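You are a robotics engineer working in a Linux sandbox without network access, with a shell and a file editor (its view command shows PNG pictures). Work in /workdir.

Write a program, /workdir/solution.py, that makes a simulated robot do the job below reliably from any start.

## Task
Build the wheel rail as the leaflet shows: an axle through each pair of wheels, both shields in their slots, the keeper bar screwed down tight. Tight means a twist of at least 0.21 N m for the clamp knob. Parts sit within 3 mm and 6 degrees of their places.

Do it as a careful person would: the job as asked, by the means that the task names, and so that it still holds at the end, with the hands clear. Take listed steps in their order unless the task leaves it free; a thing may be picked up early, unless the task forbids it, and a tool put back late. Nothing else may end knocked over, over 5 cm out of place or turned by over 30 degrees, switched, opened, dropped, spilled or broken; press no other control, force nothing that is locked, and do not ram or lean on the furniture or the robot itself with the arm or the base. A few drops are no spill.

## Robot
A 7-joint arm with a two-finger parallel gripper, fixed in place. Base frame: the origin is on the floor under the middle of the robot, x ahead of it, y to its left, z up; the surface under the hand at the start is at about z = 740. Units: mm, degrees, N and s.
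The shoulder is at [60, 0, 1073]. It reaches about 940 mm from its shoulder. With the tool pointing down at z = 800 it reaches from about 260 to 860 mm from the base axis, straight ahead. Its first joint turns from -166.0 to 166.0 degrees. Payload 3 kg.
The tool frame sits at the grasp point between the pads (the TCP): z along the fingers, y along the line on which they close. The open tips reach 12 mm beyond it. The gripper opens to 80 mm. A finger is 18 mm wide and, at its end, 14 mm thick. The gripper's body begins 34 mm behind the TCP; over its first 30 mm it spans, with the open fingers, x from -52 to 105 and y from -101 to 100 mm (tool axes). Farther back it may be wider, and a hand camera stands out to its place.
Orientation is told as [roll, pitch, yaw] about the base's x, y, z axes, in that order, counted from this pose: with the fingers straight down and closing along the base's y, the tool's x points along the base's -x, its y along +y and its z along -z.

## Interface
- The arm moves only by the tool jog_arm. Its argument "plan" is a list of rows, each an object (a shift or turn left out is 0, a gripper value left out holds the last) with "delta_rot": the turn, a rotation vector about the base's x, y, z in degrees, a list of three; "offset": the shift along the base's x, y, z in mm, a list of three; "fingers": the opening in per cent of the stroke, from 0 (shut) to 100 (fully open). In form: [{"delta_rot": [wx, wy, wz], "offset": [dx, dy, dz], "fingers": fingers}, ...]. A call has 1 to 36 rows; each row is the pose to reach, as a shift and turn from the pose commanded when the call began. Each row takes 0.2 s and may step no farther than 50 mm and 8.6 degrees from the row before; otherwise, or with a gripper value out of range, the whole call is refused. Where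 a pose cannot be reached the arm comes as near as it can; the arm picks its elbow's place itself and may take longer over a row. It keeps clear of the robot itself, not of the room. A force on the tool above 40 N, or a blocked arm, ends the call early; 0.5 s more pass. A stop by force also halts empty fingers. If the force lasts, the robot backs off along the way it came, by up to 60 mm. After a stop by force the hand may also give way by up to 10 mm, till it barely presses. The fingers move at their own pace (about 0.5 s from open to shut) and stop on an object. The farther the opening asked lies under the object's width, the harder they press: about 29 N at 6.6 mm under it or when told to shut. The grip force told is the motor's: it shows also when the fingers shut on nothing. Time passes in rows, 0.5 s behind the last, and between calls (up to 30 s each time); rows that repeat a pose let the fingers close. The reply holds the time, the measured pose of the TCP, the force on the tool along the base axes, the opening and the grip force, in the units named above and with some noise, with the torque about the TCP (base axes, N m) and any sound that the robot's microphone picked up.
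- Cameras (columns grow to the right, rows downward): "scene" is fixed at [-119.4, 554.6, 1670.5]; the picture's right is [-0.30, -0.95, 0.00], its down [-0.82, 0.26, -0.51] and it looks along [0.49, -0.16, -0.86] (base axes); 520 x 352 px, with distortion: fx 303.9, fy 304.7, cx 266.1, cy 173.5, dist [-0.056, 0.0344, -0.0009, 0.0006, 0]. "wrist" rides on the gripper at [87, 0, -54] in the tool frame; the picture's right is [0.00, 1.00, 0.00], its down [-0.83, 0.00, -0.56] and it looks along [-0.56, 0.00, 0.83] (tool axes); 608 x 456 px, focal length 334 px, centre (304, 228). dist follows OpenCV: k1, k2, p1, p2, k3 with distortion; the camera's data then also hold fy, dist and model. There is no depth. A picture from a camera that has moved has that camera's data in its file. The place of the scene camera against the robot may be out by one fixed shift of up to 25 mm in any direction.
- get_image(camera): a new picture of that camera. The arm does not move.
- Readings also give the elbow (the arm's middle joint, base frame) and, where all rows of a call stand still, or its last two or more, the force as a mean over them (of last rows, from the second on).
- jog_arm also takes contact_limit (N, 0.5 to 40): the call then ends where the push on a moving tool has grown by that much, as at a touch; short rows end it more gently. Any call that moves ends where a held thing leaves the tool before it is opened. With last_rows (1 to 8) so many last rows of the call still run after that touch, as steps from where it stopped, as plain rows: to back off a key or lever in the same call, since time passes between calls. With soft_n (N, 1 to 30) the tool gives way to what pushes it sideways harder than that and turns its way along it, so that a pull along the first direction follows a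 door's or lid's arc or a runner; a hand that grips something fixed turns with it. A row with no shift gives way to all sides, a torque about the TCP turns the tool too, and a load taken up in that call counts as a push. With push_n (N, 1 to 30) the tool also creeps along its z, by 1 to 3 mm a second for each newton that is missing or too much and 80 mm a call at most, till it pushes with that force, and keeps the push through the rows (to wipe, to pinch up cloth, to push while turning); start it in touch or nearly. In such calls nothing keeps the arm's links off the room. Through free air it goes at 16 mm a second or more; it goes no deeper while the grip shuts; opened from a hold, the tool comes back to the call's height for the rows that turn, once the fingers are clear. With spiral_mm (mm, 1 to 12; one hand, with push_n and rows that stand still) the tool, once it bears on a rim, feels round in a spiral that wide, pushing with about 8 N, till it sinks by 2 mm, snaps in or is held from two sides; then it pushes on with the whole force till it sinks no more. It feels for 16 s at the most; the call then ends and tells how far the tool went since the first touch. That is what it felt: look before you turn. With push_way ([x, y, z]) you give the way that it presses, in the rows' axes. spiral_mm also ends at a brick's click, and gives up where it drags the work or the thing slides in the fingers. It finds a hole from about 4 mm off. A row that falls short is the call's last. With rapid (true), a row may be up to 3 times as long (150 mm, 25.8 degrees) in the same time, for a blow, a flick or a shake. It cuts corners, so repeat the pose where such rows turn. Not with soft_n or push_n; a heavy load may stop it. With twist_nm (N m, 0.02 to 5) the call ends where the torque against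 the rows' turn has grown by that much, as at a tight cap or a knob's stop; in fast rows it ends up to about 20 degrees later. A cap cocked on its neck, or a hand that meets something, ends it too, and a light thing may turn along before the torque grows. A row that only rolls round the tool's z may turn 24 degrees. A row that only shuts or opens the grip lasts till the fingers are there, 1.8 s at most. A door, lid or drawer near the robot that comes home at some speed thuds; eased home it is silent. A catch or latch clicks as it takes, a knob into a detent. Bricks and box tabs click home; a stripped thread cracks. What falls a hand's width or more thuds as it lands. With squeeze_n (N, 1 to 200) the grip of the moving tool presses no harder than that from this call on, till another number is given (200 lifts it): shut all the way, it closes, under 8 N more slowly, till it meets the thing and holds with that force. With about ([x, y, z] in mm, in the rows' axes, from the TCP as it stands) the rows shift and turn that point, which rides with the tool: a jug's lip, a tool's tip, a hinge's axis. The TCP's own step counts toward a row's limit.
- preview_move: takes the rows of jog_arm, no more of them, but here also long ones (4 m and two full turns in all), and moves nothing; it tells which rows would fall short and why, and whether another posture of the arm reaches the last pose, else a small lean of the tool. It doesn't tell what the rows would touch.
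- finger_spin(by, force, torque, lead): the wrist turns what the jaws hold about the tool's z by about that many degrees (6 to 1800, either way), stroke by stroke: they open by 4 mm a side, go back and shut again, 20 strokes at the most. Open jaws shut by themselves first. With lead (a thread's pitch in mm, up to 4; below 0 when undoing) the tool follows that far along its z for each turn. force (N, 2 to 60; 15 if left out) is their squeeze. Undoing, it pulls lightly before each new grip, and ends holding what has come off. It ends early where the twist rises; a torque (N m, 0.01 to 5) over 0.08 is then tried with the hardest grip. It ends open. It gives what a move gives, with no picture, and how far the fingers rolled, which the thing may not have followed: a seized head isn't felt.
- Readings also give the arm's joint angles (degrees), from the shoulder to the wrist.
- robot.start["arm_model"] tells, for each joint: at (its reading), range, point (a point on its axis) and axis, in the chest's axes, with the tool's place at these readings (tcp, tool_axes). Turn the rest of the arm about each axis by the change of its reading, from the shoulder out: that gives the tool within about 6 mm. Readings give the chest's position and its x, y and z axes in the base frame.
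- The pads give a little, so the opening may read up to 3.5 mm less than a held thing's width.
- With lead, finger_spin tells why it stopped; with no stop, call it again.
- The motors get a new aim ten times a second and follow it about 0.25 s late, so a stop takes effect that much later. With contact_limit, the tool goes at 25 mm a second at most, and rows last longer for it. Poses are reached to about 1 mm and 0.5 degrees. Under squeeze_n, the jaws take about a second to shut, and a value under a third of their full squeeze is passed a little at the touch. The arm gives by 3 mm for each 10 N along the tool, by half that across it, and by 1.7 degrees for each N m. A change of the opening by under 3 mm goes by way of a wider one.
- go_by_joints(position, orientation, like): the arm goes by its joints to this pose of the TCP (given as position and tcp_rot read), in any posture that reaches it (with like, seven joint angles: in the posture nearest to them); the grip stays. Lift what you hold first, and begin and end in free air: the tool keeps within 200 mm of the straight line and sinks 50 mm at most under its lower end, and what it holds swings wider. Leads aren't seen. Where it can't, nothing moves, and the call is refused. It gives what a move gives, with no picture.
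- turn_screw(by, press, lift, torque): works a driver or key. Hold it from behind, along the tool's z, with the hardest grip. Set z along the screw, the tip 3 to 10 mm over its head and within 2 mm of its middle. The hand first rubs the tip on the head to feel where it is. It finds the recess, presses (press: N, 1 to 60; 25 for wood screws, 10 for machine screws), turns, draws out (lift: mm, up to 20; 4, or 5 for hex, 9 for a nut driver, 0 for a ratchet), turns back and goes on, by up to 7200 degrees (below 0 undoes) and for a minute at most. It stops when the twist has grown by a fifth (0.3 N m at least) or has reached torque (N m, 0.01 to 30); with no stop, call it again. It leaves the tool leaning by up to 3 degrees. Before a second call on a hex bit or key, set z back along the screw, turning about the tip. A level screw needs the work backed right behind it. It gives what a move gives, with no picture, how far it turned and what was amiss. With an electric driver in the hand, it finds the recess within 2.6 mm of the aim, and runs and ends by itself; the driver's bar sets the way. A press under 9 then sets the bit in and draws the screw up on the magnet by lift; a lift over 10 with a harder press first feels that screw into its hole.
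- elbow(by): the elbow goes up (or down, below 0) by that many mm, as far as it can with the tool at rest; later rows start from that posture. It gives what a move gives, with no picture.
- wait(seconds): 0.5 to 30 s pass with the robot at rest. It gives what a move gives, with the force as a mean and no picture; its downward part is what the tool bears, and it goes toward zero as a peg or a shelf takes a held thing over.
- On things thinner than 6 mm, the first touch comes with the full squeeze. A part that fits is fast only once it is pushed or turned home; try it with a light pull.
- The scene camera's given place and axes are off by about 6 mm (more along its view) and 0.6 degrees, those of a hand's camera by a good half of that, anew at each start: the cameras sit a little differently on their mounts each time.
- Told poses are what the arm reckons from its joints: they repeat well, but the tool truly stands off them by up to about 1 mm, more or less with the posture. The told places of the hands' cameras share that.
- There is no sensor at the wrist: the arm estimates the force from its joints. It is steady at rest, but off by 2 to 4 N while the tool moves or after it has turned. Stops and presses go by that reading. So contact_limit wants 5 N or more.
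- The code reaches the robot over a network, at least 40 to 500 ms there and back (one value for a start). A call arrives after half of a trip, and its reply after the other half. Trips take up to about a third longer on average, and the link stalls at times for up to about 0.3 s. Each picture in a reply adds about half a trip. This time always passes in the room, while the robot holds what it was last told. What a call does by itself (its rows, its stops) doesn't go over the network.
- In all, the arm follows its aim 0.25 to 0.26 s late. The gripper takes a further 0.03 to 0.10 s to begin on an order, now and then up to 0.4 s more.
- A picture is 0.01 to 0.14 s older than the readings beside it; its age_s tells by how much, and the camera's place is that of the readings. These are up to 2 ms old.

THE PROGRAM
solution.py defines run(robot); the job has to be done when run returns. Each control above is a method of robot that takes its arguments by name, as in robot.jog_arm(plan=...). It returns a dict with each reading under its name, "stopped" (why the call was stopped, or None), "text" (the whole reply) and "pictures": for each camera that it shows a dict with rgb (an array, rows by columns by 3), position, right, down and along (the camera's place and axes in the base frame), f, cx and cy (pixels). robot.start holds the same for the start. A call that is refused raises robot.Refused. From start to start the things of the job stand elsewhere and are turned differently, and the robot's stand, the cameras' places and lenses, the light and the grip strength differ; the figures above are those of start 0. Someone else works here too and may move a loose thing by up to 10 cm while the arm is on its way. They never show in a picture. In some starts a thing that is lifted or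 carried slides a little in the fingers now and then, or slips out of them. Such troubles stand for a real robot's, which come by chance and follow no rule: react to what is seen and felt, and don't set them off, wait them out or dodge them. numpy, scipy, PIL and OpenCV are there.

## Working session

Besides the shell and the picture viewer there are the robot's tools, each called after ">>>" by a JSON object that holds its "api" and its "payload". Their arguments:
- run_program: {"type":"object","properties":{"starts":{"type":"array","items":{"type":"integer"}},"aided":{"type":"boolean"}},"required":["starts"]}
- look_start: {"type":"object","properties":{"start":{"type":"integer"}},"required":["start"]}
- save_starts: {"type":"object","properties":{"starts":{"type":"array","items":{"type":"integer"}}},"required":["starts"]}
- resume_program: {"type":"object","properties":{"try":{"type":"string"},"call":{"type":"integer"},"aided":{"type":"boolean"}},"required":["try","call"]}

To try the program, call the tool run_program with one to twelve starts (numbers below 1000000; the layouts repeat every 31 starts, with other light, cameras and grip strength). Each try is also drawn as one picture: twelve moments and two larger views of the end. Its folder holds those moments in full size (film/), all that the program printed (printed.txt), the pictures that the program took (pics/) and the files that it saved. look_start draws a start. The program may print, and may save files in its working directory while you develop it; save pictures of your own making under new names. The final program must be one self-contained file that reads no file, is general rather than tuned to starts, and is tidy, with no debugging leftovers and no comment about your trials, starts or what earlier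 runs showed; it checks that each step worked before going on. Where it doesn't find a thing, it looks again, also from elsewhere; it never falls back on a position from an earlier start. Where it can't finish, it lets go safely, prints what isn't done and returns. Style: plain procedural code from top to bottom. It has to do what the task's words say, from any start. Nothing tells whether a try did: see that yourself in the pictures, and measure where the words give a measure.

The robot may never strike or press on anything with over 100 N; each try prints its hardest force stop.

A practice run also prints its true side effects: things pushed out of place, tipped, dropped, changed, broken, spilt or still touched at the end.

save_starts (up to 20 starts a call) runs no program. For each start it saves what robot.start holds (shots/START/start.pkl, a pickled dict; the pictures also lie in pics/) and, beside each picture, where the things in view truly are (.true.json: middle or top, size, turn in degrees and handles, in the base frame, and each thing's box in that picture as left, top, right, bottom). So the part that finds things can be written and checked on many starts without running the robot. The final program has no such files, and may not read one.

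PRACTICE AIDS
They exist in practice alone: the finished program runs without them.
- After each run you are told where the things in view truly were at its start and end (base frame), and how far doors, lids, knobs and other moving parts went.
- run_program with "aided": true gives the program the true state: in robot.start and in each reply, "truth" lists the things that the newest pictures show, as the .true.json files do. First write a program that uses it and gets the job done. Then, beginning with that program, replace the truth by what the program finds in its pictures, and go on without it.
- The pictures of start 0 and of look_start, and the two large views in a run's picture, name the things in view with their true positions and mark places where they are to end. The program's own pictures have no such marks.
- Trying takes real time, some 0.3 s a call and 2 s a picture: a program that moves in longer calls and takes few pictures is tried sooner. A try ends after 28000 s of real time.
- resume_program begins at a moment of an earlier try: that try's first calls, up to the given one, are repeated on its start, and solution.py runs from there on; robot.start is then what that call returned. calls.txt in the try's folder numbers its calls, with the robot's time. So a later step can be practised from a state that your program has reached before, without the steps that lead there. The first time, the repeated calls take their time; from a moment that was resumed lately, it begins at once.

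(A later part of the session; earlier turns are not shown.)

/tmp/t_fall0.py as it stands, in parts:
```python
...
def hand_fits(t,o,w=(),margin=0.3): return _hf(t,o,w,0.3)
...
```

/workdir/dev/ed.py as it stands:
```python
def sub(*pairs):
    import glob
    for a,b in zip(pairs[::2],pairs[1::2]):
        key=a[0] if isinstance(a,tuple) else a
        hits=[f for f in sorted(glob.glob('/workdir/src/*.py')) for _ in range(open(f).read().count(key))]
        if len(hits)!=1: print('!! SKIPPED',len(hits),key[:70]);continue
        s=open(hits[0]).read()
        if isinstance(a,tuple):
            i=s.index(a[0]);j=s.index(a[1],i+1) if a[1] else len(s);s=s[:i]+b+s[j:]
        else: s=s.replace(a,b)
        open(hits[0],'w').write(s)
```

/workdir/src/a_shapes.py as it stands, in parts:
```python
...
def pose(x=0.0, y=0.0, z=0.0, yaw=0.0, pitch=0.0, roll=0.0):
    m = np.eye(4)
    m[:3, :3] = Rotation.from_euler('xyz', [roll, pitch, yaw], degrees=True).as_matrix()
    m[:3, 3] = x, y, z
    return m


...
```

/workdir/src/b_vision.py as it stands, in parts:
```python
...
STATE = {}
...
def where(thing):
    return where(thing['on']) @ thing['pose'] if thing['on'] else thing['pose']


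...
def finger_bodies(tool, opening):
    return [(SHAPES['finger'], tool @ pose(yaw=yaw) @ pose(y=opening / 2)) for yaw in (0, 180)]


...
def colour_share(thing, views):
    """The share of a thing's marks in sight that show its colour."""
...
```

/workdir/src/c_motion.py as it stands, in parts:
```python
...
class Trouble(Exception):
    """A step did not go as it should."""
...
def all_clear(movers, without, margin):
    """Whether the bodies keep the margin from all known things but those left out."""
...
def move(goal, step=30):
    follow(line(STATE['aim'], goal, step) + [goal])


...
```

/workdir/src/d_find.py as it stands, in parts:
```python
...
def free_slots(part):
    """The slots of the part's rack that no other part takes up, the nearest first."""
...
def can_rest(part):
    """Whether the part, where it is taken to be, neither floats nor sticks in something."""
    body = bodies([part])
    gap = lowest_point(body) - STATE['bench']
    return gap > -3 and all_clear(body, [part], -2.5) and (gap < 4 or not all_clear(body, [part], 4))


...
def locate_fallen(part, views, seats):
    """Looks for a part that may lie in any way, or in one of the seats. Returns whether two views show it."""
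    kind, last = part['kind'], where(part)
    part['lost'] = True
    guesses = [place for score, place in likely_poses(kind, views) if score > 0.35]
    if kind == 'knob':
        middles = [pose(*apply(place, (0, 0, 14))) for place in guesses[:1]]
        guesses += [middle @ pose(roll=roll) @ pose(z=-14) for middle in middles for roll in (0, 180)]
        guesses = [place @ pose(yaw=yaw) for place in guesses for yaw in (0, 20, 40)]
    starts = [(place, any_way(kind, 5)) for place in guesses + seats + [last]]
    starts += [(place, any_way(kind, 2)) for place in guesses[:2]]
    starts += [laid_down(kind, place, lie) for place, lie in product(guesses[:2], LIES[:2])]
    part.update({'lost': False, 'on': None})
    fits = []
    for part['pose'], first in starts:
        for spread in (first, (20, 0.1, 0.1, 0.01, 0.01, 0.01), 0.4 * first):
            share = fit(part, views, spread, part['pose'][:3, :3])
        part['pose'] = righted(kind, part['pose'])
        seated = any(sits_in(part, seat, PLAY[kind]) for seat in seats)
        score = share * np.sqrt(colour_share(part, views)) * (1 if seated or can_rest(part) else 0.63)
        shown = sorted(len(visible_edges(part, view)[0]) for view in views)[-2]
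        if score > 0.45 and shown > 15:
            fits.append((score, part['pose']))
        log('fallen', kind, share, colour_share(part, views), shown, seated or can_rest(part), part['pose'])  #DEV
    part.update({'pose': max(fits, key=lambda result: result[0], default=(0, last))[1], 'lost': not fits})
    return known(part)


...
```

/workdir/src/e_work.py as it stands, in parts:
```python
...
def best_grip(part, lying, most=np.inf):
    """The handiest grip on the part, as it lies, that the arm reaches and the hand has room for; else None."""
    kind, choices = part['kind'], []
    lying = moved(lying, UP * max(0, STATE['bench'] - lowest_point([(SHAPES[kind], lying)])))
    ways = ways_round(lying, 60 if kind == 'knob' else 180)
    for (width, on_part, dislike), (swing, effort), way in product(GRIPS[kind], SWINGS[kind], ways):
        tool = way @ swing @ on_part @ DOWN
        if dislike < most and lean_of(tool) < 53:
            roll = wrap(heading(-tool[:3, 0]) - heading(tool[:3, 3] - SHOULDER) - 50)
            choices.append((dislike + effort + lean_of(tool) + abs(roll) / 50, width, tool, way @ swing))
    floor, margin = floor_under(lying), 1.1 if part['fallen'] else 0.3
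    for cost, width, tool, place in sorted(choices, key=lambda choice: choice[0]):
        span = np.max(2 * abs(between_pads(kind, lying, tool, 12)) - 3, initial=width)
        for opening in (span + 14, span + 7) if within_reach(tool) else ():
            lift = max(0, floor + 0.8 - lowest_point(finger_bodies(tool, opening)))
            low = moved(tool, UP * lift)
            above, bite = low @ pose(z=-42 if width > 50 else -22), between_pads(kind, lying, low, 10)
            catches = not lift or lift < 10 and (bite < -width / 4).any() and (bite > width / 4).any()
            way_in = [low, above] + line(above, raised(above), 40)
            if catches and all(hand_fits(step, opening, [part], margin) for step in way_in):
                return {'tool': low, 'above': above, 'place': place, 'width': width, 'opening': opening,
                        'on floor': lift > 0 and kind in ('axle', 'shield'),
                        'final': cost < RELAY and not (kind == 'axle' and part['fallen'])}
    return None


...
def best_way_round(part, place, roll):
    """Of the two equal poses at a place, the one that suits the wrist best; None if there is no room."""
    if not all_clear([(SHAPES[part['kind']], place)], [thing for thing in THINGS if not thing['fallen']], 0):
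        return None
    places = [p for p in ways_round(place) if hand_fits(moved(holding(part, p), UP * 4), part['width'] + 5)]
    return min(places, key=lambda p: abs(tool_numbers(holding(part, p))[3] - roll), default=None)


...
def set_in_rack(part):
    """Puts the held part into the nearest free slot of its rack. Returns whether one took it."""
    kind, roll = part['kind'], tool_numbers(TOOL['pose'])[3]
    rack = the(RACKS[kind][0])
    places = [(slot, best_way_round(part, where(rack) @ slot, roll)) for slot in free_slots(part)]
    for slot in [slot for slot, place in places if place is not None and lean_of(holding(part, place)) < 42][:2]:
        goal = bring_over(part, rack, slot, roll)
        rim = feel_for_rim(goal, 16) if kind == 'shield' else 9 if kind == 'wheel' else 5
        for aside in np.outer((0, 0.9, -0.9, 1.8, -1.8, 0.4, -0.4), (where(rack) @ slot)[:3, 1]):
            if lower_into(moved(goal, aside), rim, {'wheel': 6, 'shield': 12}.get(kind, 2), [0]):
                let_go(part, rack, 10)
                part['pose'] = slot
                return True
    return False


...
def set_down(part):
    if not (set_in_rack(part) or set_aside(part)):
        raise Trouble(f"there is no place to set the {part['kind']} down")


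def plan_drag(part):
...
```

```bash
cd /workdir; awk '/==== DONE 13/{on=1} on' runs/034_start7/log.txt | grep -v "fallen\|pic " | cut -c1-230 | sed -n '10,70p'; ls runs/034_start7/
```

```text
1285     . 4  [283.1 410.7 800.7] [-0.25 0.25 0.00] [-0.07 0.13 0.16] [-0.4, 0.7, -1.5] 0.08 15.80 43.90 [38, 20, 20, 141, -19, 20, -52] 
1285 INJECTED 4
1291     . 9  [396.5 494.1 881.9] [0.15 -0.32 -0.10] [-0.20 -0.05 0.06] [-1.6, -0.6, 0.6] 0.05 0.00 33.70 [32, 25, 24, 116, -15, 41, -68] 
1291 TROUBLE the keeper has slipped out of the fingers [396.5 494.1 881.9 179.9 -0.20 -45.1] 0.00
1295     . 14  [482.0 503.1 905.6] [-0.32 0.35 0.36] [0.15 -0.22 -0.04] [-1.8, -0.8, 1.8] 0.17 79.40 0.10 [37, 50, 13, 65, 3, 93, -12] 
1298     . 8  [383.5 466.7 951.5] [-0.38 0.45 0.14] [0.22 -0.03 -0.03] [-0.6, -1.2, 1.2] 0.18 79.40 0.00 [42, 12, 13, 122, -3, 45, 2] 
1301     . 8  [381.5 571.7 909.1] [0.19 0.13 0.35] [0.12 -0.06 0.02] [-2.9, -1.6, 2.6] 0.24 79.40 0.00 [60, 49, 7, 65, -18, 95, 18] 
1301 measure frame 0.74 0.99 [0.00 0.07 0.00 -0.00 -0.00 -0.06]
1301 measure shield tray 0.53 0.58 [-1.09 -1.05 0.00 -0.00 0.00 0.05]
1312     . 9  [400.9 439.6 916.9] [0.43 0.13 0.13] [-0.17 -0.29 -0.03] [-1.9, 0.3, 0.1] -0.06 79.40 0.20 [31, 23, 17, 109, 9, 66, -18] 
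1315     . 6  [391.8 553.1 917.6] [-0.20 -0.00 -0.17] [-0.01 -0.21 -0.09] [-1.1, -1.2, 2.4] 0.18 79.40 0.10 [49, 44, 13, 73, -8, 89, 4] 
1317     . 6  [287.8 505.7 919.9] [-0.14 -0.10 -0.39] [-0.02 0.19 0.22] [-0.7, -1.8, 3.1] 0.13 79.40 0.00 [59, 22, 12, 109, -21, 69, 26] 
1317 sought keeper True [330.8 455.0 752.3 -90.6 -0.30 134.7]
1333     . 7  [374.3 490.4 902.7] [0.42 -0.05 -0.07] [0.01 -0.13 -0.05] [-2.5, -2.2, 3.8] 0.24 79.40 0.10 [45, 32, 12, 95, -1, 77, 13] 
1333 measure keeper 0.67 0.95 [-0.02 0.09 0.01 0.18 0.00 0.02]
1338     . 16  [270.8 465.8 882.2] [-0.20 -0.18 0.20] [-0.01 0.18 0.11] [0.4, 0.7, 0.8] -0.04 30.10 0.10 [38, 11, 26, 140, -19, 22, -54] 
1338 measure keeper 0.66 0.95 [0.01 0.02 0.04 -0.30 -0.01 0.02]
1344     . 5 {'contact_limit': 12} [270.8 465.8 783.5] [-0.04 -0.04 -0.44] [-0.07 -0.02 -0.00] [-0.2, -1.9, -1.1] 0.28 30.10 0.10 [49, 26, 11, 136, -38, 11, -38] 
1345     . 6 {'contact_limit': 9} [273.1 468.3 762.2] [-0.04 0.04 0.00] [-0.07 -0.02 -0.00] [-0.5, 0.2, -0.2] 0.04 30.10 0.00 [51, 30, 8, 134, -40, 9, -36] 
1347     . 2 {'squeeze_n': 200} [273.2 468.4 762.8] [0.06 0.14 0.60] [-0.07 -0.02 -0.10] [0.9, 1.5, 1.9] -0.25 16.70 43.80 [51, 30, 8, 134, -40, 9, -36] 
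1347 gripped keeper 16.70 [0.06 -0.00 0.00] [514.5 65.5 762.2 69.2 -2.86 -8.26] False
1348     . 4  [272.9 468.7 782.1] [-0.26 0.40 -0.28] [0.09 0.13 0.03] [0.6, 0.7, -2.2] -0.15 16.70 44.00 [49, 27, 11, 135, -37, 11, -38] 
1354     . 21  [761.8 276.1 882.2] [0.10 -0.52 0.20] [-0.06 -0.13 0.19] [-0.1, 0.8, -0.5] 0.00 16.70 44.30 [22, 49, -2, 71, 1, 59, 2] 
1354     . fits [0.96 0.65 0.64 0.47 0.41]
1354 held keeper 0.96 [-0.00 0.31 -2.33] [0.00 -0.56 -0.02]
1356     . 4  [762.1 276.5 807.6] [0.21 0.16 0.23] [0.05 -0.16 -0.09] [0.2, 0.4, 0.8] -0.13 16.70 44.10 [22, 56, -1, 69, 1, 54, 2] 
1359     . 12 {'contact_limit': 8} [762.5 276.8 779.8] [0.61 0.46 6.43] [-0.17 0.19 -0.09] [0.7, -0.3, -2.0] 0.16 16.70 44.10 [22, 60, -1, 67, 1, 53, 2] ["stopped in row 12: the force on the tool changed by as much as was asked; t
1359 bench 8 2.43
1360     . 3 {'contact_limit': 12} [762.7 276.5 779.7] [0.81 0.16 6.33] [0.08 0.07 -0.09] [-0.2, 0.3, 7.4] 0.02 16.70 44.00 [22, 60, -1, 67, 1, 52, 2] 
1360 bench 12 2.33
1362     . 3  [761.2 275.6 779.7] [-0.69 -0.74 0.00] [0.21 0.00 -0.09] [-1.2, -0.6, -0.1] 0.03 26.70 0.10 [22, 59, -1, 68, 1, 52, 2] 
1365     . 10  [632.7 195.2 976.3] [-0.83 -0.05 -0.32] [0.12 -0.06 0.14] [-0.9, 0.1, -1.3] 0.13 79.50 0.10 [20, 10, -1, 125, 1, 29, -1] 
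1368     . 7  [746.1 234.8 929.8] [-0.81 -0.12 -0.25] [0.18 0.06 0.26] [-1.5, 0.1, 0.4] -0.21 79.50 0.10 [19, 53, -1, 54, 1, 86, -1] 
1370     . 8  [657.7 332.8 916.1] [0.39 -0.75 0.18] [0.16 -0.16 -0.19] [-0.9, -1.4, 1.0] -0.04 79.50 0.00 [46, 40, -12, 84, -27, 69, 30] 
1370 measure axle board 0.81 0.91 [-1.19 0.47 0.00 -0.00 0.00 0.03]
1370 sought keeper True [722.4 231.9 769.8 -89.2 0.19 18.2]
1380     . 15  [709.3 286.5 902.7] [-0.56 0.23 -0.07] [-0.07 -0.12 0.12] [-2.5, 0.1, -0.6] 0.01 79.50 0.00 [27, 42, 3, 81, -30, 65, -63] 
1380 measure keeper 0.79 0.98 [0.05 -0.11 0.07 -0.02 -0.01 -0.01]
1384     . 15  [707.6 276.6 882.3] [-0.40 0.73 0.30] [-0.12 0.20 -0.03] [-1.7, -1.4, 1.1] 0.28 28.50 0.10 [43, 47, -16, 80, -26, 65, 26] 
1384 measure keeper 0.81 0.98 [0.29 0.31 0.05 0.24 -0.00 -0.02]
1390     . 4 {'contact_limit': 12} [708.5 275.4 793.4] [0.22 -0.52 0.58] [0.12 -0.02 -0.03] [-0.5, -1.4, -0.3] 0.01 28.50 0.00 [42, 56, -15, 77, -26, 59, 30] 
1392     . 6 {'contact_limit': 9} [712.6 263.2 774.9] [0.22 -0.13 -0.35] [0.12 -0.02 -0.03] [0.3, 1.6, 0.4] -0.23 28.50 0.30 [41, 58, -15, 77, -26, 57, 30] 
1393     . 2 {'squeeze_n': 200} [712.5 263.3 774.9] [0.12 -0.03 -0.35] [0.08 0.08 -0.03] [0.1, 1.3, 0.9] -0.32 22.30 43.70 [41, 58, -15, 77, -26, 57, 30] 
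1393 gripped keeper 22.30 [0.17 -0.05 -0.39] [703.5 22.0 775.2 -3.70 -36.9 2.55] False
1394     . 4  [712.4 262.5 794.9] [-0.01 -0.82 -0.24] [0.09 -0.04 -0.02] [-0.3, 2.9, -1.6] -0.29 22.30 44.30 [41, 55, -15, 79, -26, 58, 29] 
1400     . 21  [219.6 360.1 882.4] [0.40 -0.32 0.40] [-0.12 0.16 0.01] [-1.0, 3.4, -6.4] 0.02 22.00 44.30 [33, 14, 26, 131, 8, 72, -72] 
1400     . fits [0.71 0.21 0.10 0.15 0.34]
1400 held keeper 0.71 [-0.00 -0.37 1.41] [-0.01 -5.45 0.05]
1400 measure shield tray 0.87 1.00 [0.36 1.42 -0.00 -0.00 -0.00 0.05]
1402     . 5  [219.4 363.7 786.7] [0.19 0.23 -0.39] [0.16 0.12 -0.11] [-1.6, 3.2, -6.1] 0.08 22.00 44.30 [40, 29, 21, 128, 0, 62, -67] 
1402 entry [0.52 4.56 -6.07 0.01 -0.23 -0.04]
1404     . 5 {'contact_limit': 7} [219.1 363.2 782.0] [-0.11 -0.27 3.91] [0.02 0.13 -0.12] [1.1, 1.1, -1.1] -0.11 21.90 44.60 [40, 29, 21, 128, 0, 62, -67] ["stopped in row 5: the force on the tool changed by as much as was asked;
1404 lowered 0 2.91
1405     . 3  [219.2 363.7 781.6] [0.10 0.50 -0.40] [0.00 0.00 0.00] [1.3, 1.5, 0.5] -0.10 31.90 0.00 [40, 30, 21, 127, 0, 62, -67] 
1410     . 18  [265.1 390.0 902.2] [0.01 0.42 -0.57] [-0.21 -0.17 0.39] [0.0, -1.0, 2.1] 0.00 79.60 0.00 [43, 10, 16, 130, 6, 64, 16] 
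1410 measure shield tray 0.87 1.00 [0.75 -0.24 0.00 0.00 -0.00 -0.09]
1410 measure keeper 0.34 0.00 [3.35 -5.68 0.82 1.27 -0.42 0.03]
1410 TROUBLE the keeper is not where it should be [265.1 390.0 902.2 -179.7 -26.0 -141.3] 79.60
1413     . 8  [291.8 349.8 916.9] [0.14 -0.23 0.13] [0.02 0.15 0.11] [0.2, 1.2, 0.9] -0.01 79.60 0.10 [35, 3, 15, 137, 15, 60, -28] 
1416     . 6  [270.3 461.9 917.8] [0.19 -0.03 0.03] [0.11 -0.25 -0.33] [0.5, -0.9, 2.8] -0.17 79.60 0.10 [47, 20, 18, 113, -6, 73, 4] 
1418     . 6  [172.1 402.6 920.0] [-0.12 -0.31 -0.29] [-0.09 -0.12 -0.05] [1.7, 1.2, 1.8] -0.02 79.60 0.00 [56, 2, 23, 137, -18, 61, 28] 
calls.txt
film
film.png
log.txt
pics
printed.txt
solution.py
v001.pkl
v002.pkl
v003.pkl
v004.pkl
v005.pkl
v006.pkl
v007.pkl
v008.pkl
v009.pkl
v010.pkl
v011.pkl
v012.pkl
v013.pkl
v014.pkl
v015.pkl
v016.pkl
v017.pkl
v018.pkl
v019.pkl
v020.pkl
v021.pkl
v022.pkl
v023.pkl
v024.pkl
v025.pkl
v026.pkl
v027.pkl
v028.pkl
v029.pkl
v030.pkl
v031.pkl
v032.pkl
v033.pkl
v034.pkl
v035.pkl
v036.pkl
v037.pkl
v038.pkl
v039.pkl
v040.pkl
v041.pkl
v042.pkl
v043.pkl
v044.pkl
v045.pkl
v046.pkl
v047.pkl
v048.pkl
v049.pkl
v050.pkl
v051.pkl
v052.pkl
v053.pkl
v054.pkl
v055.pkl
v056.pkl
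v057.pkl
v058.pkl
v059.pkl
v060.pkl
v061.pkl
v062.pkl
v063.pkl
v064.pkl
v065.pkl
v066.pkl
v067.pkl
v068.pkl
v069.pkl
v070.pkl
v071.pkl
v072.pkl
v073.pkl
v074.pkl
v075.pkl
v076.pkl
v077.pkl
v078.pkl
v079.pkl
v080.pkl
v081.pkl
v082.pkl
v083.pkl
v084.pkl
v085.pkl
v086.pkl
v087.pkl
v088.pkl
v089.pkl
v090.pkl
v091.pkl
v092.pkl
v093.pkl
v094.pkl
v095.pkl
v096.pkl
v097.pkl
v098.pkl
v099.pkl
v100.pkl
v101.pkl
v102.pkl
v103.pkl
v104.pkl
v105.pkl
v106.pkl
v107.pkl
v108.pkl
v109.pkl
v110.pkl
v111.pkl
v112.pkl
v113.pkl
v114.pkl
v115.pkl
v116.pkl
v117.pkl
v118.pkl
v119.pkl
v120.pkl
v121.pkl
v122.pkl
v123.pkl
v124.pkl
v125.pkl
v126.pkl
v127.pkl
v128.pkl
v129.pkl
v130.pkl
v131.pkl
v132.pkl
v133.pkl
v134.pkl
v135.pkl
v136.pkl
v137.pkl
v138.pkl
v139.pkl
v140.pkl
v141.pkl
v142.pkl
v143.pkl
v144.pkl
v145.pkl
v146.pkl
v147.pkl
v148.pkl
v149.pkl
v150.pkl
v151.pkl
v152.pkl
v153.pkl
v154.pkl
v155.pkl
v156.pkl
v157.pkl
v158.pkl
v159.pkl
v160.pkl
v161.pkl
v162.pkl
v163.pkl
v164.pkl
v165.pkl
v166.pkl
v167.pkl
v168.pkl
v169.pkl
v170.pkl
v171.pkl
v172.pkl
v173.pkl
v174.pkl
v175.pkl
v176.pkl
v177.pkl
v178.pkl
v179.pkl
v180.pkl
v181.pkl
v182.pkl
v183.pkl
v184.pkl
v185.pkl
v186.pkl
v187.pkl
v188.pkl
v189.pkl
v190.pkl
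v191.pkl
v192.pkl
v193.pkl
v194.pkl
v195.pkl
v196.pkl
v197.pkl
v198.pkl
v199.pkl
v200.pkl
v201.pkl
v202.pkl
v203.pkl
v204.pkl
v205.pkl
v206.pkl
v207.pkl
v208.pkl
v209.pkl
```

```bash
cd /workdir; cp -r src /tmp/src034; cat > /tmp/e.py <<'EOF'
exec(open('dev/ed.py').read())
sub("""            if catches and all(hand_fits(step, opening, [part], margin) for step in way_in):
""","""            shuts = catches and (not part['fallen'] or all_clear(finger_bodies(low, span), [part], -0.3))
            if shuts and all(hand_fits(step, opening, [part], margin) for step in way_in):
""",
"""        score = share * np.sqrt(colour_share(part, views)) * (1 if seated or can_rest(part) else 0.63)
""","""        trust = 1 if seated or can_rest(part) else 0 if kind == 'axle' else 0.63
        score = trust * share * np.sqrt(colour_share(part, views))
""",
"""    places = [(slot, best_way_round(part, where(rack) @ slot, roll)) for slot in free_slots(part)]
""","""    slots = [slot @ pose(x) for x in ((0, 10, -10) if kind == 'axle' else [0]) for slot in free_slots(part)]
    places = [(slot, best_way_round(part, where(rack) @ slot, roll)) for slot in slots]
""",
"""        raise Trouble(f"there is no place to set the {part['kind']} down")
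""","""        raise Trouble(f"there is no place to set the {part['kind']} down")
    move(STATE['aim'] @ pose(z=-30))
""")
EOF
python /tmp/e.py; python dev/build.py; cat dev/build.py; cat dev/ev.sh; cat dev/run_note.txt
```

```text
1830
import glob,sys,re
final='final' in sys.argv
s=''.join(open(f).read() for f in sorted(glob.glob('/workdir/src/*.py')) if not(final and 'z_dev' in f))
if final: s=''.join(l for l in s.splitlines(True) if '#DEV' not in l)
for a in sys.argv[1:]:
    if a.endswith('.py'): s+=open(a).read()
open('/workdir/solution.py','w').write(s);compile(s,'s','exec');print(len(s.splitlines()))
grep "sought\|TROUBLE\|gripped\|====\|INJ\|leant" $1/log.txt | cut -c1-${2:-120}
```

>>> {"api": "run_program", "payload": {"starts": [102,113,120,100,101,108,112,121,96,94,99,104]}}

```text
start 102: the program ran to its end; ended at 886 s after 474 calls; force stops 0; side effects: none; picture: runs/035_start102/film.png
truly, at the start (base frame, mm): wheel rail frame middle [692.0, -16.0, 764.0], turned -92.0 degrees; rail wheel middle [523.0, 326.0, 779.0], turned -84.0 degrees; rail wheel middle [531.0, 239.0, 779.0], turned -84.0 degrees; rail wheel middle [584.0, 332.0, 779.0], turned -84.0 degrees; rail wheel middle [593.0, 245.0, 779.0], turned -84.0 degrees; rail wheel middle [646.0, 338.0, 779.0], turned -84.0 degrees; rail wheel middle [655.0, 251.0, 779.0], turned -84.0 degrees; rail wheel middle [708.0, 345.0, 779.0], turned -84.0 degrees; rail wheel middle [716.0, 257.0, 779.0], turned -84.0 degrees; steel axle middle [725.0, -294.0, 766.0], turned -93.0 degrees; steel axle middle [723.0, -338.0, 766.0], turned -93.0 degrees; steel axle middle [722.0, -382.0, 766.0], turned -93.0 degrees; steel axle middle [720.0, -426.0, 766.0], turned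 -93.0 degrees; side shield middle [480.0, -33.0, 768.0], turned -93.0 degrees; side shield middle [522.0, -35.0, 768.0], turned -93.0 degrees; keeper bar middle [566.0, -38.0, 764.0], turned -93.0 degrees
truly, at the end (base frame, mm): wheel rail frame middle [692.0, -16.0, 764.0], turned -92.0 degrees; rail wheel middle [676.0, 81.0, 783.0], turned -93.0 degrees; rail wheel middle [715.0, 79.0, 783.0], turned -93.0 degrees; rail wheel middle [674.0, 17.0, 783.0], turned -92.0 degrees; rail wheel middle [713.0, 16.0, 783.0], turned -92.0 degrees; rail wheel middle [671.0, -47.0, 783.0], turned -92.0 degrees; rail wheel middle [710.0, -49.0, 783.0], turned -92.0 degrees; rail wheel middle [668.0, -111.0, 783.0], turned -92.0 degrees; rail wheel middle [707.0, -112.0, 783.0], turned -92.0 degrees; steel axle middle [694.0, 17.0, 784.0], turned -92.0 degrees; steel axle middle [691.0, -48.0, 784.0], turned -92.0 degrees; steel axle middle [688.0, -112.0, 784.0], turned -92.0 degrees; side shield middle [642.0, -13.0, 775.0], turned -92.0 degrees; side shield middle [743.0, -17.0, 775.0], turned -92.0 degrees; keeper bar middle [691.0, -15.0, 787.0], turned -92.0 degrees; clamp knob middle [699.0, 162.0, 784.0], turned -11.0 degrees
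Trouble: the frame is not where it should be.
The wheel rail is built.

start 113: the program ran to its end; ended at 821 s after 399 calls; force stops 0; side effects: none; picture: runs/035_start113/film.png
truly, at the start (base frame, mm): wheel rail frame middle [485.0, 493.0, 764.0], turned -50.0 degrees; rail wheel middle [156.0, 702.0, 779.0], turned -38.0 degrees; rail wheel middle [225.0, 648.0, 779.0], turned -38.0 degrees; rail wheel middle [194.0, 751.0, 779.0], turned -38.0 degrees; rail wheel middle [263.0, 697.0, 779.0], turned -38.0 degrees; rail wheel middle [232.0, 800.0, 779.0], turned -38.0 degrees; rail wheel middle [301.0, 745.0, 779.0], turned -38.0 degrees; rail wheel middle [271.0, 848.0, 779.0], turned -38.0 degrees; rail wheel middle [340.0, 794.0, 779.0], turned -38.0 degrees; steel axle middle [708.0, 330.0, 766.0], turned -51.0 degrees; steel axle middle [736.0, 296.0, 766.0], turned -51.0 degrees; steel axle middle [764.0, 262.0, 766.0], turned -51.0 degrees; steel axle middle [792.0, 228.0, 766.0], turned -51.0 degrees; side shield middle [290.0, 322.0, 768.0], turned -45.0 degrees; side shield middle [319.0, 352.0, 768.0], turned -45.0 degrees; keeper bar middle [332.0, 413.0, 764.0], turned 131.0 degrees
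truly, at the end (base frame, mm): wheel rail frame middle [485.0, 493.0, 764.0], turned -50.0 degrees; rail wheel middle [408.0, 553.0, 783.0], turned -50.0 degrees; rail wheel middle [438.0, 579.0, 783.0], turned -50.0 degrees; rail wheel middle [449.0, 504.0, 783.0], turned -50.0 degrees; rail wheel middle [479.0, 530.0, 783.0], turned -50.0 degrees; rail wheel middle [491.0, 456.0, 783.0], turned -50.0 degrees; rail wheel middle [521.0, 481.0, 783.0], turned -50.0 degrees; rail wheel middle [532.0, 407.0, 783.0], turned -50.0 degrees; rail wheel middle [562.0, 432.0, 783.0], turned -50.0 degrees; steel axle middle [464.0, 517.0, 784.0], turned -50.0 degrees; steel axle middle [506.0, 468.0, 784.0], turned -50.0 degrees; steel axle middle [547.0, 420.0, 784.0], turned -50.0 degrees; side shield middle [446.0, 460.0, 775.0], turned -50.0 degrees; side shield middle [523.0, 525.0, 775.0], turned -50.0 degrees; keeper bar middle [485.0, 492.0, 787.0], turned 130.0 degrees; clamp knob middle [370.0, 629.0, 784.0], turned -58.0 degrees
The wheel rail is built.

start 120: the program ran to its end; ended at 901 s after 398 calls; force stops 0; side effects: none; picture: runs/035_start120/film.png
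truly, at the start (base frame, mm): wheel rail frame middle [430.0, 467.0, 764.0], turned -46.0 degrees; rail wheel middle [45.0, 667.0, 779.0], turned -37.0 degrees; rail wheel middle [115.0, 614.0, 779.0], turned -37.0 degrees; rail wheel middle [82.0, 716.0, 779.0], turned -37.0 degrees; rail wheel middle [153.0, 663.0, 779.0], turned -37.0 degrees; rail wheel middle [120.0, 765.0, 779.0], turned -37.0 degrees; rail wheel middle [190.0, 712.0, 779.0], turned -37.0 degrees; rail wheel middle [157.0, 815.0, 779.0], turned -37.0 degrees; rail wheel middle [227.0, 762.0, 779.0], turned -37.0 degrees; steel axle middle [547.0, 238.0, 766.0], turned -45.0 degrees; steel axle middle [578.0, 207.0, 766.0], turned -45.0 degrees; steel axle middle [609.0, 176.0, 766.0], turned -45.0 degrees; steel axle middle [640.0, 145.0, 766.0], turned -45.0 degrees; side shield middle [246.0, 290.0, 768.0], turned -41.0 degrees; side shield middle [274.0, 322.0, 768.0], turned -41.0 degrees; keeper bar middle [184.0, 264.0, 759.0], turned -44.0 degrees
truly, at the end (base frame, mm): wheel rail frame middle [431.0, 467.0, 764.0], turned -47.0 degrees; rail wheel middle [351.0, 523.0, 783.0], turned -46.0 degrees; rail wheel middle [379.0, 550.0, 783.0], turned -46.0 degrees; rail wheel middle [395.0, 477.0, 783.0], turned -46.0 degrees; rail wheel middle [423.0, 504.0, 783.0], turned -46.0 degrees; rail wheel middle [439.0, 431.0, 783.0], turned -47.0 degrees; rail wheel middle [467.0, 457.0, 783.0], turned -47.0 degrees; rail wheel middle [483.0, 384.0, 783.0], turned -47.0 degrees; rail wheel middle [511.0, 412.0, 783.0], turned -47.0 degrees; steel axle middle [408.0, 490.0, 784.0], turned -46.0 degrees; steel axle middle [452.0, 443.0, 784.0], turned -47.0 degrees; steel axle middle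 [497.0, 398.0, 784.0], turned -47.0 degrees; side shield middle [394.0, 433.0, 775.0], turned -46.0 degrees; side shield middle [467.0, 502.0, 775.0], turned -46.0 degrees; keeper bar middle [431.0, 467.0, 787.0], turned -47.0 degrees; clamp knob middle [553.0, 338.0, 784.0], turned -62.0 degrees
Trouble: the axle is not where it should be.
Trouble: the axle is not where it should be.
Trouble: the frame is not where it should be.
The wheel rail is built.

start 100: the program ran to its end; ended at 823 s after 371 calls; force stops 0; side effects: none; picture: runs/035_start100/film.png
truly, at the start (base frame, mm): wheel rail frame middle [396.0, 496.0, 764.0], turned -45.0 degrees; rail wheel middle [-13.0, 678.0, 779.0], turned -45.0 degrees; rail wheel middle [49.0, 617.0, 779.0], turned -45.0 degrees; rail wheel middle [30.0, 723.0, 779.0], turned -45.0 degrees; rail wheel middle [93.0, 661.0, 779.0], turned -45.0 degrees; rail wheel middle [74.0, 767.0, 779.0], turned -45.0 degrees; rail wheel middle [136.0, 705.0, 779.0], turned -45.0 degrees; rail wheel middle [118.0, 811.0, 779.0], turned -45.0 degrees; rail wheel middle [180.0, 749.0, 779.0], turned -45.0 degrees; steel axle middle [693.0, 325.0, 766.0], turned -71.0 degrees; steel axle middle [708.0, 284.0, 766.0], turned -71.0 degrees; steel axle middle [722.0, 242.0, 766.0], turned -71.0 degrees; steel axle middle [736.0, 200.0, 766.0], turned -71.0 degrees; side shield middle [217.0, 358.0, 768.0], turned -52.0 degrees; side shield middle [250.0, 384.0, 768.0], turned -52.0 degrees; keeper bar middle [284.0, 411.0, 764.0], turned -52.0 degrees
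truly, at the end (base frame, mm): wheel rail frame middle [396.0, 496.0, 764.0], turned -45.0 degrees; rail wheel middle [387.0, 533.0, 783.0], turned -45.0 degrees; rail wheel middle [342.0, 578.0, 783.0], turned -45.0 degrees; rail wheel middle [433.0, 488.0, 783.0], turned -45.0 degrees; rail wheel middle [314.0, 550.0, 783.0], turned -45.0 degrees; rail wheel middle [478.0, 443.0, 783.0], turned -45.0 degrees; rail wheel middle [360.0, 506.0, 783.0], turned -45.0 degrees; rail wheel middle [450.0, 415.0, 783.0], turned -45.0 degrees; rail wheel middle [404.0, 459.0, 783.0], turned -45.0 degrees; steel axle middle [464.0, 428.0, 784.0], turned -45.0 degrees; steel axle middle [419.0, 474.0, 784.0], turned -45.0 degrees; steel axle middle [373.0, 519.0, 784.0], turned -45.0 degrees; side shield middle [361.0, 460.0, 775.0], turned -45.0 degrees; side shield middle [433.0, 532.0, 775.0], turned -45.0 degrees; keeper bar middle [397.0, 496.0, 787.0], turned -45.0 degrees; clamp knob middle [270.0, 622.0, 784.0], turned 47.0 degrees
The wheel rail is built.

start 101: the program ran to its end; ended at 785 s after 391 calls; force stops 0; side effects: none; picture: runs/035_start101/film.png
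truly, at the start (base frame, mm): wheel rail frame middle [452.0, 504.0, 764.0], turned 124.0 degrees; rail wheel middle [61.0, 680.0, 779.0], turned -56.0 degrees; rail wheel middle [109.0, 606.0, 779.0], turned -56.0 degrees; rail wheel middle [112.0, 714.0, 779.0], turned -56.0 degrees; rail wheel middle [161.0, 641.0, 779.0], turned -56.0 degrees; rail wheel middle [164.0, 748.0, 779.0], turned -56.0 degrees; rail wheel middle [213.0, 675.0, 779.0], turned -56.0 degrees; rail wheel middle [216.0, 783.0, 779.0], turned -56.0 degrees; rail wheel middle [264.0, 709.0, 779.0], turned -56.0 degrees; steel axle middle [618.0, 309.0, 766.0], turned -45.0 degrees; steel axle middle [649.0, 278.0, 766.0], turned -45.0 degrees; steel axle middle [680.0, 247.0, 766.0], turned -45.0 degrees; steel axle middle [711.0, 216.0, 766.0], turned -45.0 degrees; side shield middle [294.0, 335.0, 768.0], turned -46.0 degrees; side shield middle [324.0, 364.0, 768.0], turned -46.0 degrees; keeper bar middle [356.0, 394.0, 764.0], turned -46.0 degrees
truly, at the end (base frame, mm): wheel rail frame middle [452.0, 504.0, 764.0], turned 124.0 degrees; rail wheel middle [450.0, 541.0, 783.0], turned -56.0 degrees; rail wheel middle [415.0, 594.0, 783.0], turned -56.0 degrees; rail wheel middle [486.0, 488.0, 783.0], turned -56.0 degrees; rail wheel middle [382.0, 572.0, 783.0], turned -56.0 degrees; rail wheel middle [522.0, 435.0, 783.0], turned -56.0 degrees; rail wheel middle [418.0, 519.0, 783.0], turned -56.0 degrees; rail wheel middle [489.0, 413.0, 783.0], turned -56.0 degrees; rail wheel middle [454.0, 466.0, 783.0], turned -56.0 degrees; steel axle middle [434.0, 530.0, 784.0], turned -56.0 degrees; steel axle middle [470.0, 477.0, 784.0], turned -56.0 degrees; steel axle middle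 [506.0, 424.0, 784.0], turned -56.0 degrees; side shield middle [410.0, 476.0, 775.0], turned -56.0 degrees; side shield middle [494.0, 532.0, 775.0], turned -56.0 degrees; keeper bar middle [452.0, 503.0, 787.0], turned -56.0 degrees; clamp knob middle [551.0, 356.0, 784.0], turned -124.0 degrees
Trouble: the axle has slipped out of the fingers.
The wheel rail is built.

start 108: the program ran to its end; ended at 778 s after 372 calls; force stops 0; side effects: none; picture: runs/035_start108/film.png
truly, at the start (base frame, mm): wheel rail frame middle [525.0, 563.0, 764.0], turned -34.0 degrees; rail wheel middle [112.0, 698.0, 779.0], turned -55.0 degrees; rail wheel middle [163.0, 627.0, 779.0], turned -55.0 degrees; rail wheel middle [163.0, 734.0, 779.0], turned -55.0 degrees; rail wheel middle [214.0, 663.0, 779.0], turned -55.0 degrees; rail wheel middle [213.0, 770.0, 779.0], turned -55.0 degrees; rail wheel middle [264.0, 699.0, 779.0], turned -55.0 degrees; rail wheel middle [264.0, 806.0, 779.0], turned -55.0 degrees; rail wheel middle [315.0, 735.0, 779.0], turned -55.0 degrees; steel axle middle [718.0, 314.0, 766.0], turned -39.0 degrees; steel axle middle [752.0, 286.0, 766.0], turned -39.0 degrees; steel axle middle [786.0, 258.0, 766.0], turned -39.0 degrees; steel axle middle [820.0, 230.0, 766.0], turned -39.0 degrees; side shield middle [338.0, 361.0, 768.0], turned -44.0 degrees; side shield middle [367.0, 391.0, 768.0], turned -44.0 degrees; keeper bar middle [398.0, 423.0, 764.0], turned -44.0 degrees
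truly, at the end (base frame, mm): wheel rail frame middle [524.0, 564.0, 764.0], turned -34.0 degrees; rail wheel middle [509.0, 598.0, 783.0], turned -35.0 degrees; rail wheel middle [456.0, 634.0, 783.0], turned -35.0 degrees; rail wheel middle [562.0, 562.0, 783.0], turned -34.0 degrees; rail wheel middle [434.0, 602.0, 783.0], turned -35.0 degrees; rail wheel middle [615.0, 526.0, 783.0], turned -35.0 degrees; rail wheel middle [487.0, 566.0, 783.0], turned -35.0 degrees; rail wheel middle [592.0, 494.0, 783.0], turned -35.0 degrees; rail wheel middle [540.0, 529.0, 783.0], turned -34.0 degrees; steel axle middle [498.0, 583.0, 784.0], turned -35.0 degrees; steel axle middle [551.0, 546.0, 784.0], turned -34.0 degrees; steel axle middle [604.0, 510.0, 784.0], turned -35.0 degrees; side shield middle [496.0, 522.0, 775.0], turned -34.0 degrees; side shield middle [553.0, 605.0, 775.0], turned -34.0 degrees; keeper bar middle [525.0, 563.0, 787.0], turned -34.0 degrees; clamp knob middle [671.0, 463.0, 784.0], turned 178.0 degrees
The wheel rail is built.

start 112: the program ran to its end; ended at 860 s after 397 calls; force stops 0; side effects: none; picture: runs/035_start112/film.png
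truly, at the start (base frame, mm): wheel rail frame middle [507.0, 417.0, 764.0], turned -46.0 degrees; rail wheel middle [197.0, 690.0, 779.0], turned -39.0 degrees; rail wheel middle [265.0, 634.0, 779.0], turned -39.0 degrees; rail wheel middle [237.0, 738.0, 779.0], turned -39.0 degrees; rail wheel middle [305.0, 682.0, 779.0], turned -39.0 degrees; rail wheel middle [276.0, 786.0, 779.0], turned -39.0 degrees; rail wheel middle [344.0, 731.0, 779.0], turned -39.0 degrees; rail wheel middle [315.0, 834.0, 779.0], turned -39.0 degrees; rail wheel middle [383.0, 779.0, 779.0], turned -39.0 degrees; steel axle middle [690.0, 235.0, 766.0], turned -48.0 degrees; steel axle middle [719.0, 203.0, 766.0], turned -48.0 degrees; steel axle middle [749.0, 170.0, 766.0], turned -48.0 degrees; steel axle middle [778.0, 137.0, 766.0], turned -48.0 degrees; side shield middle [325.0, 309.0, 768.0], turned -49.0 degrees; side shield middle [357.0, 337.0, 768.0], turned -49.0 degrees; keeper bar middle [390.0, 366.0, 764.0], turned -49.0 degrees
truly, at the end (base frame, mm): wheel rail frame middle [506.0, 417.0, 764.0], turned -46.0 degrees; rail wheel middle [425.0, 472.0, 783.0], turned -47.0 degrees; rail wheel middle [454.0, 499.0, 783.0], turned -47.0 degrees; rail wheel middle [470.0, 426.0, 783.0], turned -46.0 degrees; rail wheel middle [498.0, 453.0, 783.0], turned -46.0 degrees; rail wheel middle [515.0, 380.0, 783.0], turned -46.0 degrees; rail wheel middle [543.0, 407.0, 783.0], turned -46.0 degrees; rail wheel middle [558.0, 333.0, 783.0], turned -46.0 degrees; rail wheel middle [586.0, 361.0, 783.0], turned -46.0 degrees; steel axle middle [484.0, 440.0, 784.0], turned -46.0 degrees; steel axle middle [529.0, 393.0, 784.0], turned -46.0 degrees; steel axle middle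 [573.0, 348.0, 784.0], turned -46.0 degrees; side shield middle [470.0, 382.0, 775.0], turned -46.0 degrees; side shield middle [543.0, 451.0, 775.0], turned -46.0 degrees; keeper bar middle [507.0, 416.0, 787.0], turned -46.0 degrees; clamp knob middle [630.0, 288.0, 784.0], turned -117.0 degrees
The wheel rail is built.

start 121: the program ran to its end; ended at 828 s after 388 calls; force stops 0; side effects: none; picture: runs/035_start121/film.png
truly, at the start (base frame, mm): wheel rail frame middle [353.0, 443.0, 764.0], turned -53.0 degrees; rail wheel middle [47.0, 648.0, 779.0], turned -43.0 degrees; rail wheel middle [112.0, 589.0, 779.0], turned -43.0 degrees; rail wheel middle [89.0, 694.0, 779.0], turned -43.0 degrees; rail wheel middle [154.0, 634.0, 779.0], turned -43.0 degrees; rail wheel middle [131.0, 740.0, 779.0], turned -43.0 degrees; rail wheel middle [196.0, 680.0, 779.0], turned -43.0 degrees; rail wheel middle [173.0, 785.0, 779.0], turned -43.0 degrees; rail wheel middle [238.0, 725.0, 779.0], turned -43.0 degrees; steel axle middle [578.0, 222.0, 766.0], turned -54.0 degrees; steel axle middle [604.0, 187.0, 766.0], turned -54.0 degrees; steel axle middle [630.0, 151.0, 766.0], turned -54.0 degrees; steel axle middle [656.0, 116.0, 766.0], turned -54.0 degrees; side shield middle [224.0, 268.0, 768.0], turned -44.0 degrees; side shield middle [253.0, 298.0, 768.0], turned -44.0 degrees; keeper bar middle [284.0, 330.0, 764.0], turned -44.0 degrees
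truly, at the end (base frame, mm): wheel rail frame middle [354.0, 442.0, 764.0], turned -53.0 degrees; rail wheel middle [350.0, 479.0, 783.0], turned -53.0 degrees; rail wheel middle [311.0, 530.0, 783.0], turned -53.0 degrees; rail wheel middle [389.0, 429.0, 783.0], turned -53.0 degrees; rail wheel middle [280.0, 507.0, 783.0], turned -53.0 degrees; rail wheel middle [358.0, 405.0, 783.0], turned -53.0 degrees; rail wheel middle [319.0, 456.0, 783.0], turned -53.0 degrees; rail wheel middle [396.0, 354.0, 783.0], turned -53.0 degrees; rail wheel middle [428.0, 378.0, 783.0], turned -53.0 degrees; steel axle middle [334.0, 468.0, 784.0], turned -53.0 degrees; steel axle middle [373.0, 417.0, 784.0], turned -53.0 degrees; steel axle middle [412.0, 365.0, 784.0], turned -53.0 degrees; side shield middle [313.0, 411.0, 775.0], turned -53.0 degrees; side shield middle [394.0, 473.0, 775.0], turned -53.0 degrees; keeper bar middle [355.0, 441.0, 787.0], turned -53.0 degrees; clamp knob middle [246.0, 583.0, 784.0], turned 109.0 degrees
Trouble: the fingers did not get the knob.
The wheel rail is built.

start 96: the program ran to its end; ended at 763 s after 367 calls; force stops 0; side effects: none; picture: runs/035_start96/film.png
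truly, at the start (base frame, mm): wheel rail frame middle [380.0, 471.0, 764.0], turned 153.0 degrees; rail wheel middle [33.0, 762.0, 779.0], turned -75.0 degrees; rail wheel middle [55.0, 677.0, 779.0], turned -75.0 degrees; rail wheel middle [93.0, 778.0, 779.0], turned -75.0 degrees; rail wheel middle [115.0, 693.0, 779.0], turned -75.0 degrees; rail wheel middle [153.0, 794.0, 779.0], turned -75.0 degrees; rail wheel middle [175.0, 709.0, 779.0], turned -75.0 degrees; rail wheel middle [213.0, 809.0, 779.0], turned -75.0 degrees; rail wheel middle [235.0, 724.0, 779.0], turned -75.0 degrees; steel axle middle [547.0, 238.0, 766.0], turned -45.0 degrees; steel axle middle [578.0, 207.0, 766.0], turned -45.0 degrees; steel axle middle [609.0, 176.0, 766.0], turned -45.0 degrees; steel axle middle [640.0, 145.0, 766.0], turned -45.0 degrees; side shield middle [217.0, 254.0, 768.0], turned -46.0 degrees; side shield middle [247.0, 284.0, 768.0], turned -46.0 degrees; keeper bar middle [279.0, 314.0, 764.0], turned -46.0 degrees
truly, at the end (base frame, mm): wheel rail frame middle [380.0, 470.0, 764.0], turned 153.0 degrees; rail wheel middle [417.0, 473.0, 783.0], turned -27.0 degrees; rail wheel middle [303.0, 532.0, 783.0], turned -27.0 degrees; rail wheel middle [399.0, 438.0, 783.0], turned -27.0 degrees; rail wheel middle [285.0, 497.0, 783.0], turned -27.0 degrees; rail wheel middle [474.0, 444.0, 783.0], turned -28.0 degrees; rail wheel middle [360.0, 503.0, 783.0], turned -28.0 degrees; rail wheel middle [456.0, 409.0, 783.0], turned -28.0 degrees; rail wheel middle [342.0, 467.0, 783.0], turned -28.0 degrees; steel axle middle [351.0, 486.0, 784.0], turned -28.0 degrees; steel axle middle [409.0, 456.0, 784.0], turned -27.0 degrees; steel axle middle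 [465.0, 426.0, 784.0], turned -28.0 degrees; side shield middle [357.0, 425.0, 775.0], turned -27.0 degrees; side shield middle [404.0, 515.0, 775.0], turned -27.0 degrees; keeper bar middle [379.0, 470.0, 787.0], turned -27.0 degrees; clamp knob middle [538.0, 389.0, 784.0], turned 78.0 degrees
The wheel rail is built.

start 94: the program ran to its end; ended at 757 s after 371 calls; force stops 0; side effects: none; picture: runs/035_start94/film.png
truly, at the start (base frame, mm): wheel rail frame middle [451.0, 481.0, 764.0], turned -44.0 degrees; rail wheel middle [16.0, 562.0, 779.0], turned -33.0 degrees; rail wheel middle [89.0, 514.0, 779.0], turned -33.0 degrees; rail wheel middle [49.0, 614.0, 779.0], turned -33.0 degrees; rail wheel middle [123.0, 566.0, 779.0], turned -33.0 degrees; rail wheel middle [83.0, 666.0, 779.0], turned -33.0 degrees; rail wheel middle [157.0, 618.0, 779.0], turned -33.0 degrees; rail wheel middle [117.0, 718.0, 779.0], turned -33.0 degrees; rail wheel middle [191.0, 670.0, 779.0], turned -33.0 degrees; steel axle middle [699.0, 290.0, 766.0], turned -49.0 degrees; steel axle middle [728.0, 257.0, 766.0], turned -49.0 degrees; steel axle middle [756.0, 224.0, 766.0], turned -49.0 degrees; steel axle middle [785.0, 190.0, 766.0], turned -49.0 degrees; side shield middle [274.0, 285.0, 768.0], turned -46.0 degrees; side shield middle [305.0, 314.0, 768.0], turned -46.0 degrees; keeper bar middle [336.0, 344.0, 764.0], turned -46.0 degrees
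truly, at the end (base frame, mm): wheel rail frame middle [451.0, 481.0, 764.0], turned -44.0 degrees; rail wheel middle [368.0, 533.0, 783.0], turned -44.0 degrees; rail wheel middle [395.0, 561.0, 783.0], turned -44.0 degrees; rail wheel middle [414.0, 488.0, 783.0], turned -44.0 degrees; rail wheel middle [441.0, 517.0, 783.0], turned -44.0 degrees; rail wheel middle [461.0, 445.0, 783.0], turned -44.0 degrees; rail wheel middle [488.0, 472.0, 783.0], turned -44.0 degrees; rail wheel middle [507.0, 401.0, 783.0], turned -44.0 degrees; rail wheel middle [535.0, 429.0, 783.0], turned -44.0 degrees; steel axle middle [428.0, 503.0, 784.0], turned -44.0 degrees; steel axle middle [474.0, 458.0, 784.0], turned -44.0 degrees; steel axle middle [521.0, 415.0, 784.0], turned -44.0 degrees; side shield middle [417.0, 444.0, 775.0], turned -44.0 degrees; side shield middle [486.0, 517.0, 775.0], turned -43.0 degrees; keeper bar middle [450.0, 480.0, 787.0], turned -44.0 degrees; clamp knob middle [580.0, 358.0, 784.0], turned 164.0 degrees
The wheel rail is built.

start 99: the program ran to its end; ended at 1023 s after 477 calls; force stops 0; side effects: none; picture: runs/035_start99/film.png
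truly, at the start (base frame, mm): wheel rail frame middle [479.0, 464.0, 764.0], turned -45.0 degrees; rail wheel middle [84.0, 593.0, 779.0], turned -24.0 degrees; rail wheel middle [164.0, 558.0, 779.0], turned -24.0 degrees; rail wheel middle [109.0, 650.0, 779.0], turned -24.0 degrees; rail wheel middle [189.0, 614.0, 779.0], turned -24.0 degrees; rail wheel middle [134.0, 707.0, 779.0], turned -24.0 degrees; rail wheel middle [214.0, 671.0, 779.0], turned -24.0 degrees; rail wheel middle [159.0, 763.0, 779.0], turned -24.0 degrees; rail wheel middle [239.0, 728.0, 779.0], turned -24.0 degrees; steel axle middle [629.0, 196.0, 766.0], turned -40.0 degrees; steel axle middle [663.0, 168.0, 766.0], turned -40.0 degrees; steel axle middle [697.0, 140.0, 766.0], turned -40.0 degrees; steel axle middle [730.0, 112.0, 766.0], turned -40.0 degrees; side shield middle [285.0, 290.0, 768.0], turned -49.0 degrees; side shield middle [316.0, 317.0, 768.0], turned -49.0 degrees; keeper bar middle [357.0, 369.0, 762.0], turned -54.0 degrees
truly, at the end (base frame, mm): wheel rail frame middle [479.0, 465.0, 764.0], turned -45.0 degrees; rail wheel middle [398.0, 519.0, 783.0], turned -45.0 degrees; rail wheel middle [426.0, 547.0, 783.0], turned -45.0 degrees; rail wheel middle [443.0, 474.0, 783.0], turned -45.0 degrees; rail wheel middle [471.0, 501.0, 783.0], turned -45.0 degrees; rail wheel middle [488.0, 427.0, 783.0], turned -45.0 degrees; rail wheel middle [517.0, 456.0, 783.0], turned -45.0 degrees; rail wheel middle [533.0, 383.0, 783.0], turned -45.0 degrees; rail wheel middle [561.0, 411.0, 783.0], turned -45.0 degrees; steel axle middle [457.0, 488.0, 784.0], turned -45.0 degrees; steel axle middle [502.0, 441.0, 784.0], turned -45.0 degrees; steel axle middle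 [548.0, 397.0, 784.0], turned -45.0 degrees; side shield middle [443.0, 430.0, 775.0], turned -45.0 degrees; side shield middle [515.0, 501.0, 775.0], turned -45.0 degrees; keeper bar middle [479.0, 465.0, 787.0], turned -45.0 degrees; clamp knob middle [605.0, 338.0, 784.0], turned -174.0 degrees
Trouble: the wheel has slipped out of the fingers.
Trouble: the axle has slid in the fingers.
Trouble: the axle has slipped out of the fingers.
Trouble: the shield has slipped out of the fingers.
Trouble: the shield has slipped out of the fingers.
The wheel rail is built.

start 104: the program ran to its end; ended at 743 s after 369 calls; force stops 0; side effects: none; picture: runs/035_start104/film.png
truly, at the start (base frame, mm): wheel rail frame middle [463.0, 520.0, 764.0], turned -34.0 degrees; rail wheel middle [76.0, 634.0, 779.0], turned -40.0 degrees; rail wheel middle [143.0, 577.0, 779.0], turned -40.0 degrees; rail wheel middle [116.0, 681.0, 779.0], turned -40.0 degrees; rail wheel middle [183.0, 624.0, 779.0], turned -40.0 degrees; rail wheel middle [156.0, 729.0, 779.0], turned -40.0 degrees; rail wheel middle [223.0, 672.0, 779.0], turned -40.0 degrees; rail wheel middle [196.0, 776.0, 779.0], turned -40.0 degrees; rail wheel middle [263.0, 719.0, 779.0], turned -40.0 degrees; steel axle middle [605.0, 267.0, 766.0], turned -54.0 degrees; steel axle middle [630.0, 231.0, 766.0], turned -54.0 degrees; steel axle middle [656.0, 195.0, 766.0], turned -54.0 degrees; steel axle middle [681.0, 159.0, 766.0], turned -54.0 degrees; side shield middle [291.0, 357.0, 768.0], turned -46.0 degrees; side shield middle [321.0, 386.0, 768.0], turned -46.0 degrees; keeper bar middle [352.0, 417.0, 764.0], turned -46.0 degrees
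truly, at the end (base frame, mm): wheel rail frame middle [462.0, 520.0, 764.0], turned -34.0 degrees; rail wheel middle [371.0, 556.0, 783.0], turned -34.0 degrees; rail wheel middle [394.0, 589.0, 783.0], turned -34.0 degrees; rail wheel middle [425.0, 522.0, 783.0], turned -34.0 degrees; rail wheel middle [447.0, 554.0, 783.0], turned -34.0 degrees; rail wheel middle [478.0, 486.0, 783.0], turned -34.0 degrees; rail wheel middle [500.0, 518.0, 783.0], turned -34.0 degrees; rail wheel middle [531.0, 451.0, 783.0], turned -34.0 degrees; rail wheel middle [553.0, 483.0, 783.0], turned -34.0 degrees; steel axle middle [436.0, 538.0, 784.0], turned -34.0 degrees; steel axle middle [489.0, 502.0, 784.0], turned -34.0 degrees; steel axle middle [542.0, 466.0, 784.0], turned -34.0 degrees; side shield middle [434.0, 478.0, 775.0], turned -34.0 degrees; side shield middle [491.0, 562.0, 775.0], turned -34.0 degrees; keeper bar middle [463.0, 520.0, 787.0], turned -34.0 degrees; clamp knob middle [315.0, 619.0, 784.0], turned 118.0 degrees
The wheel rail is built.
```

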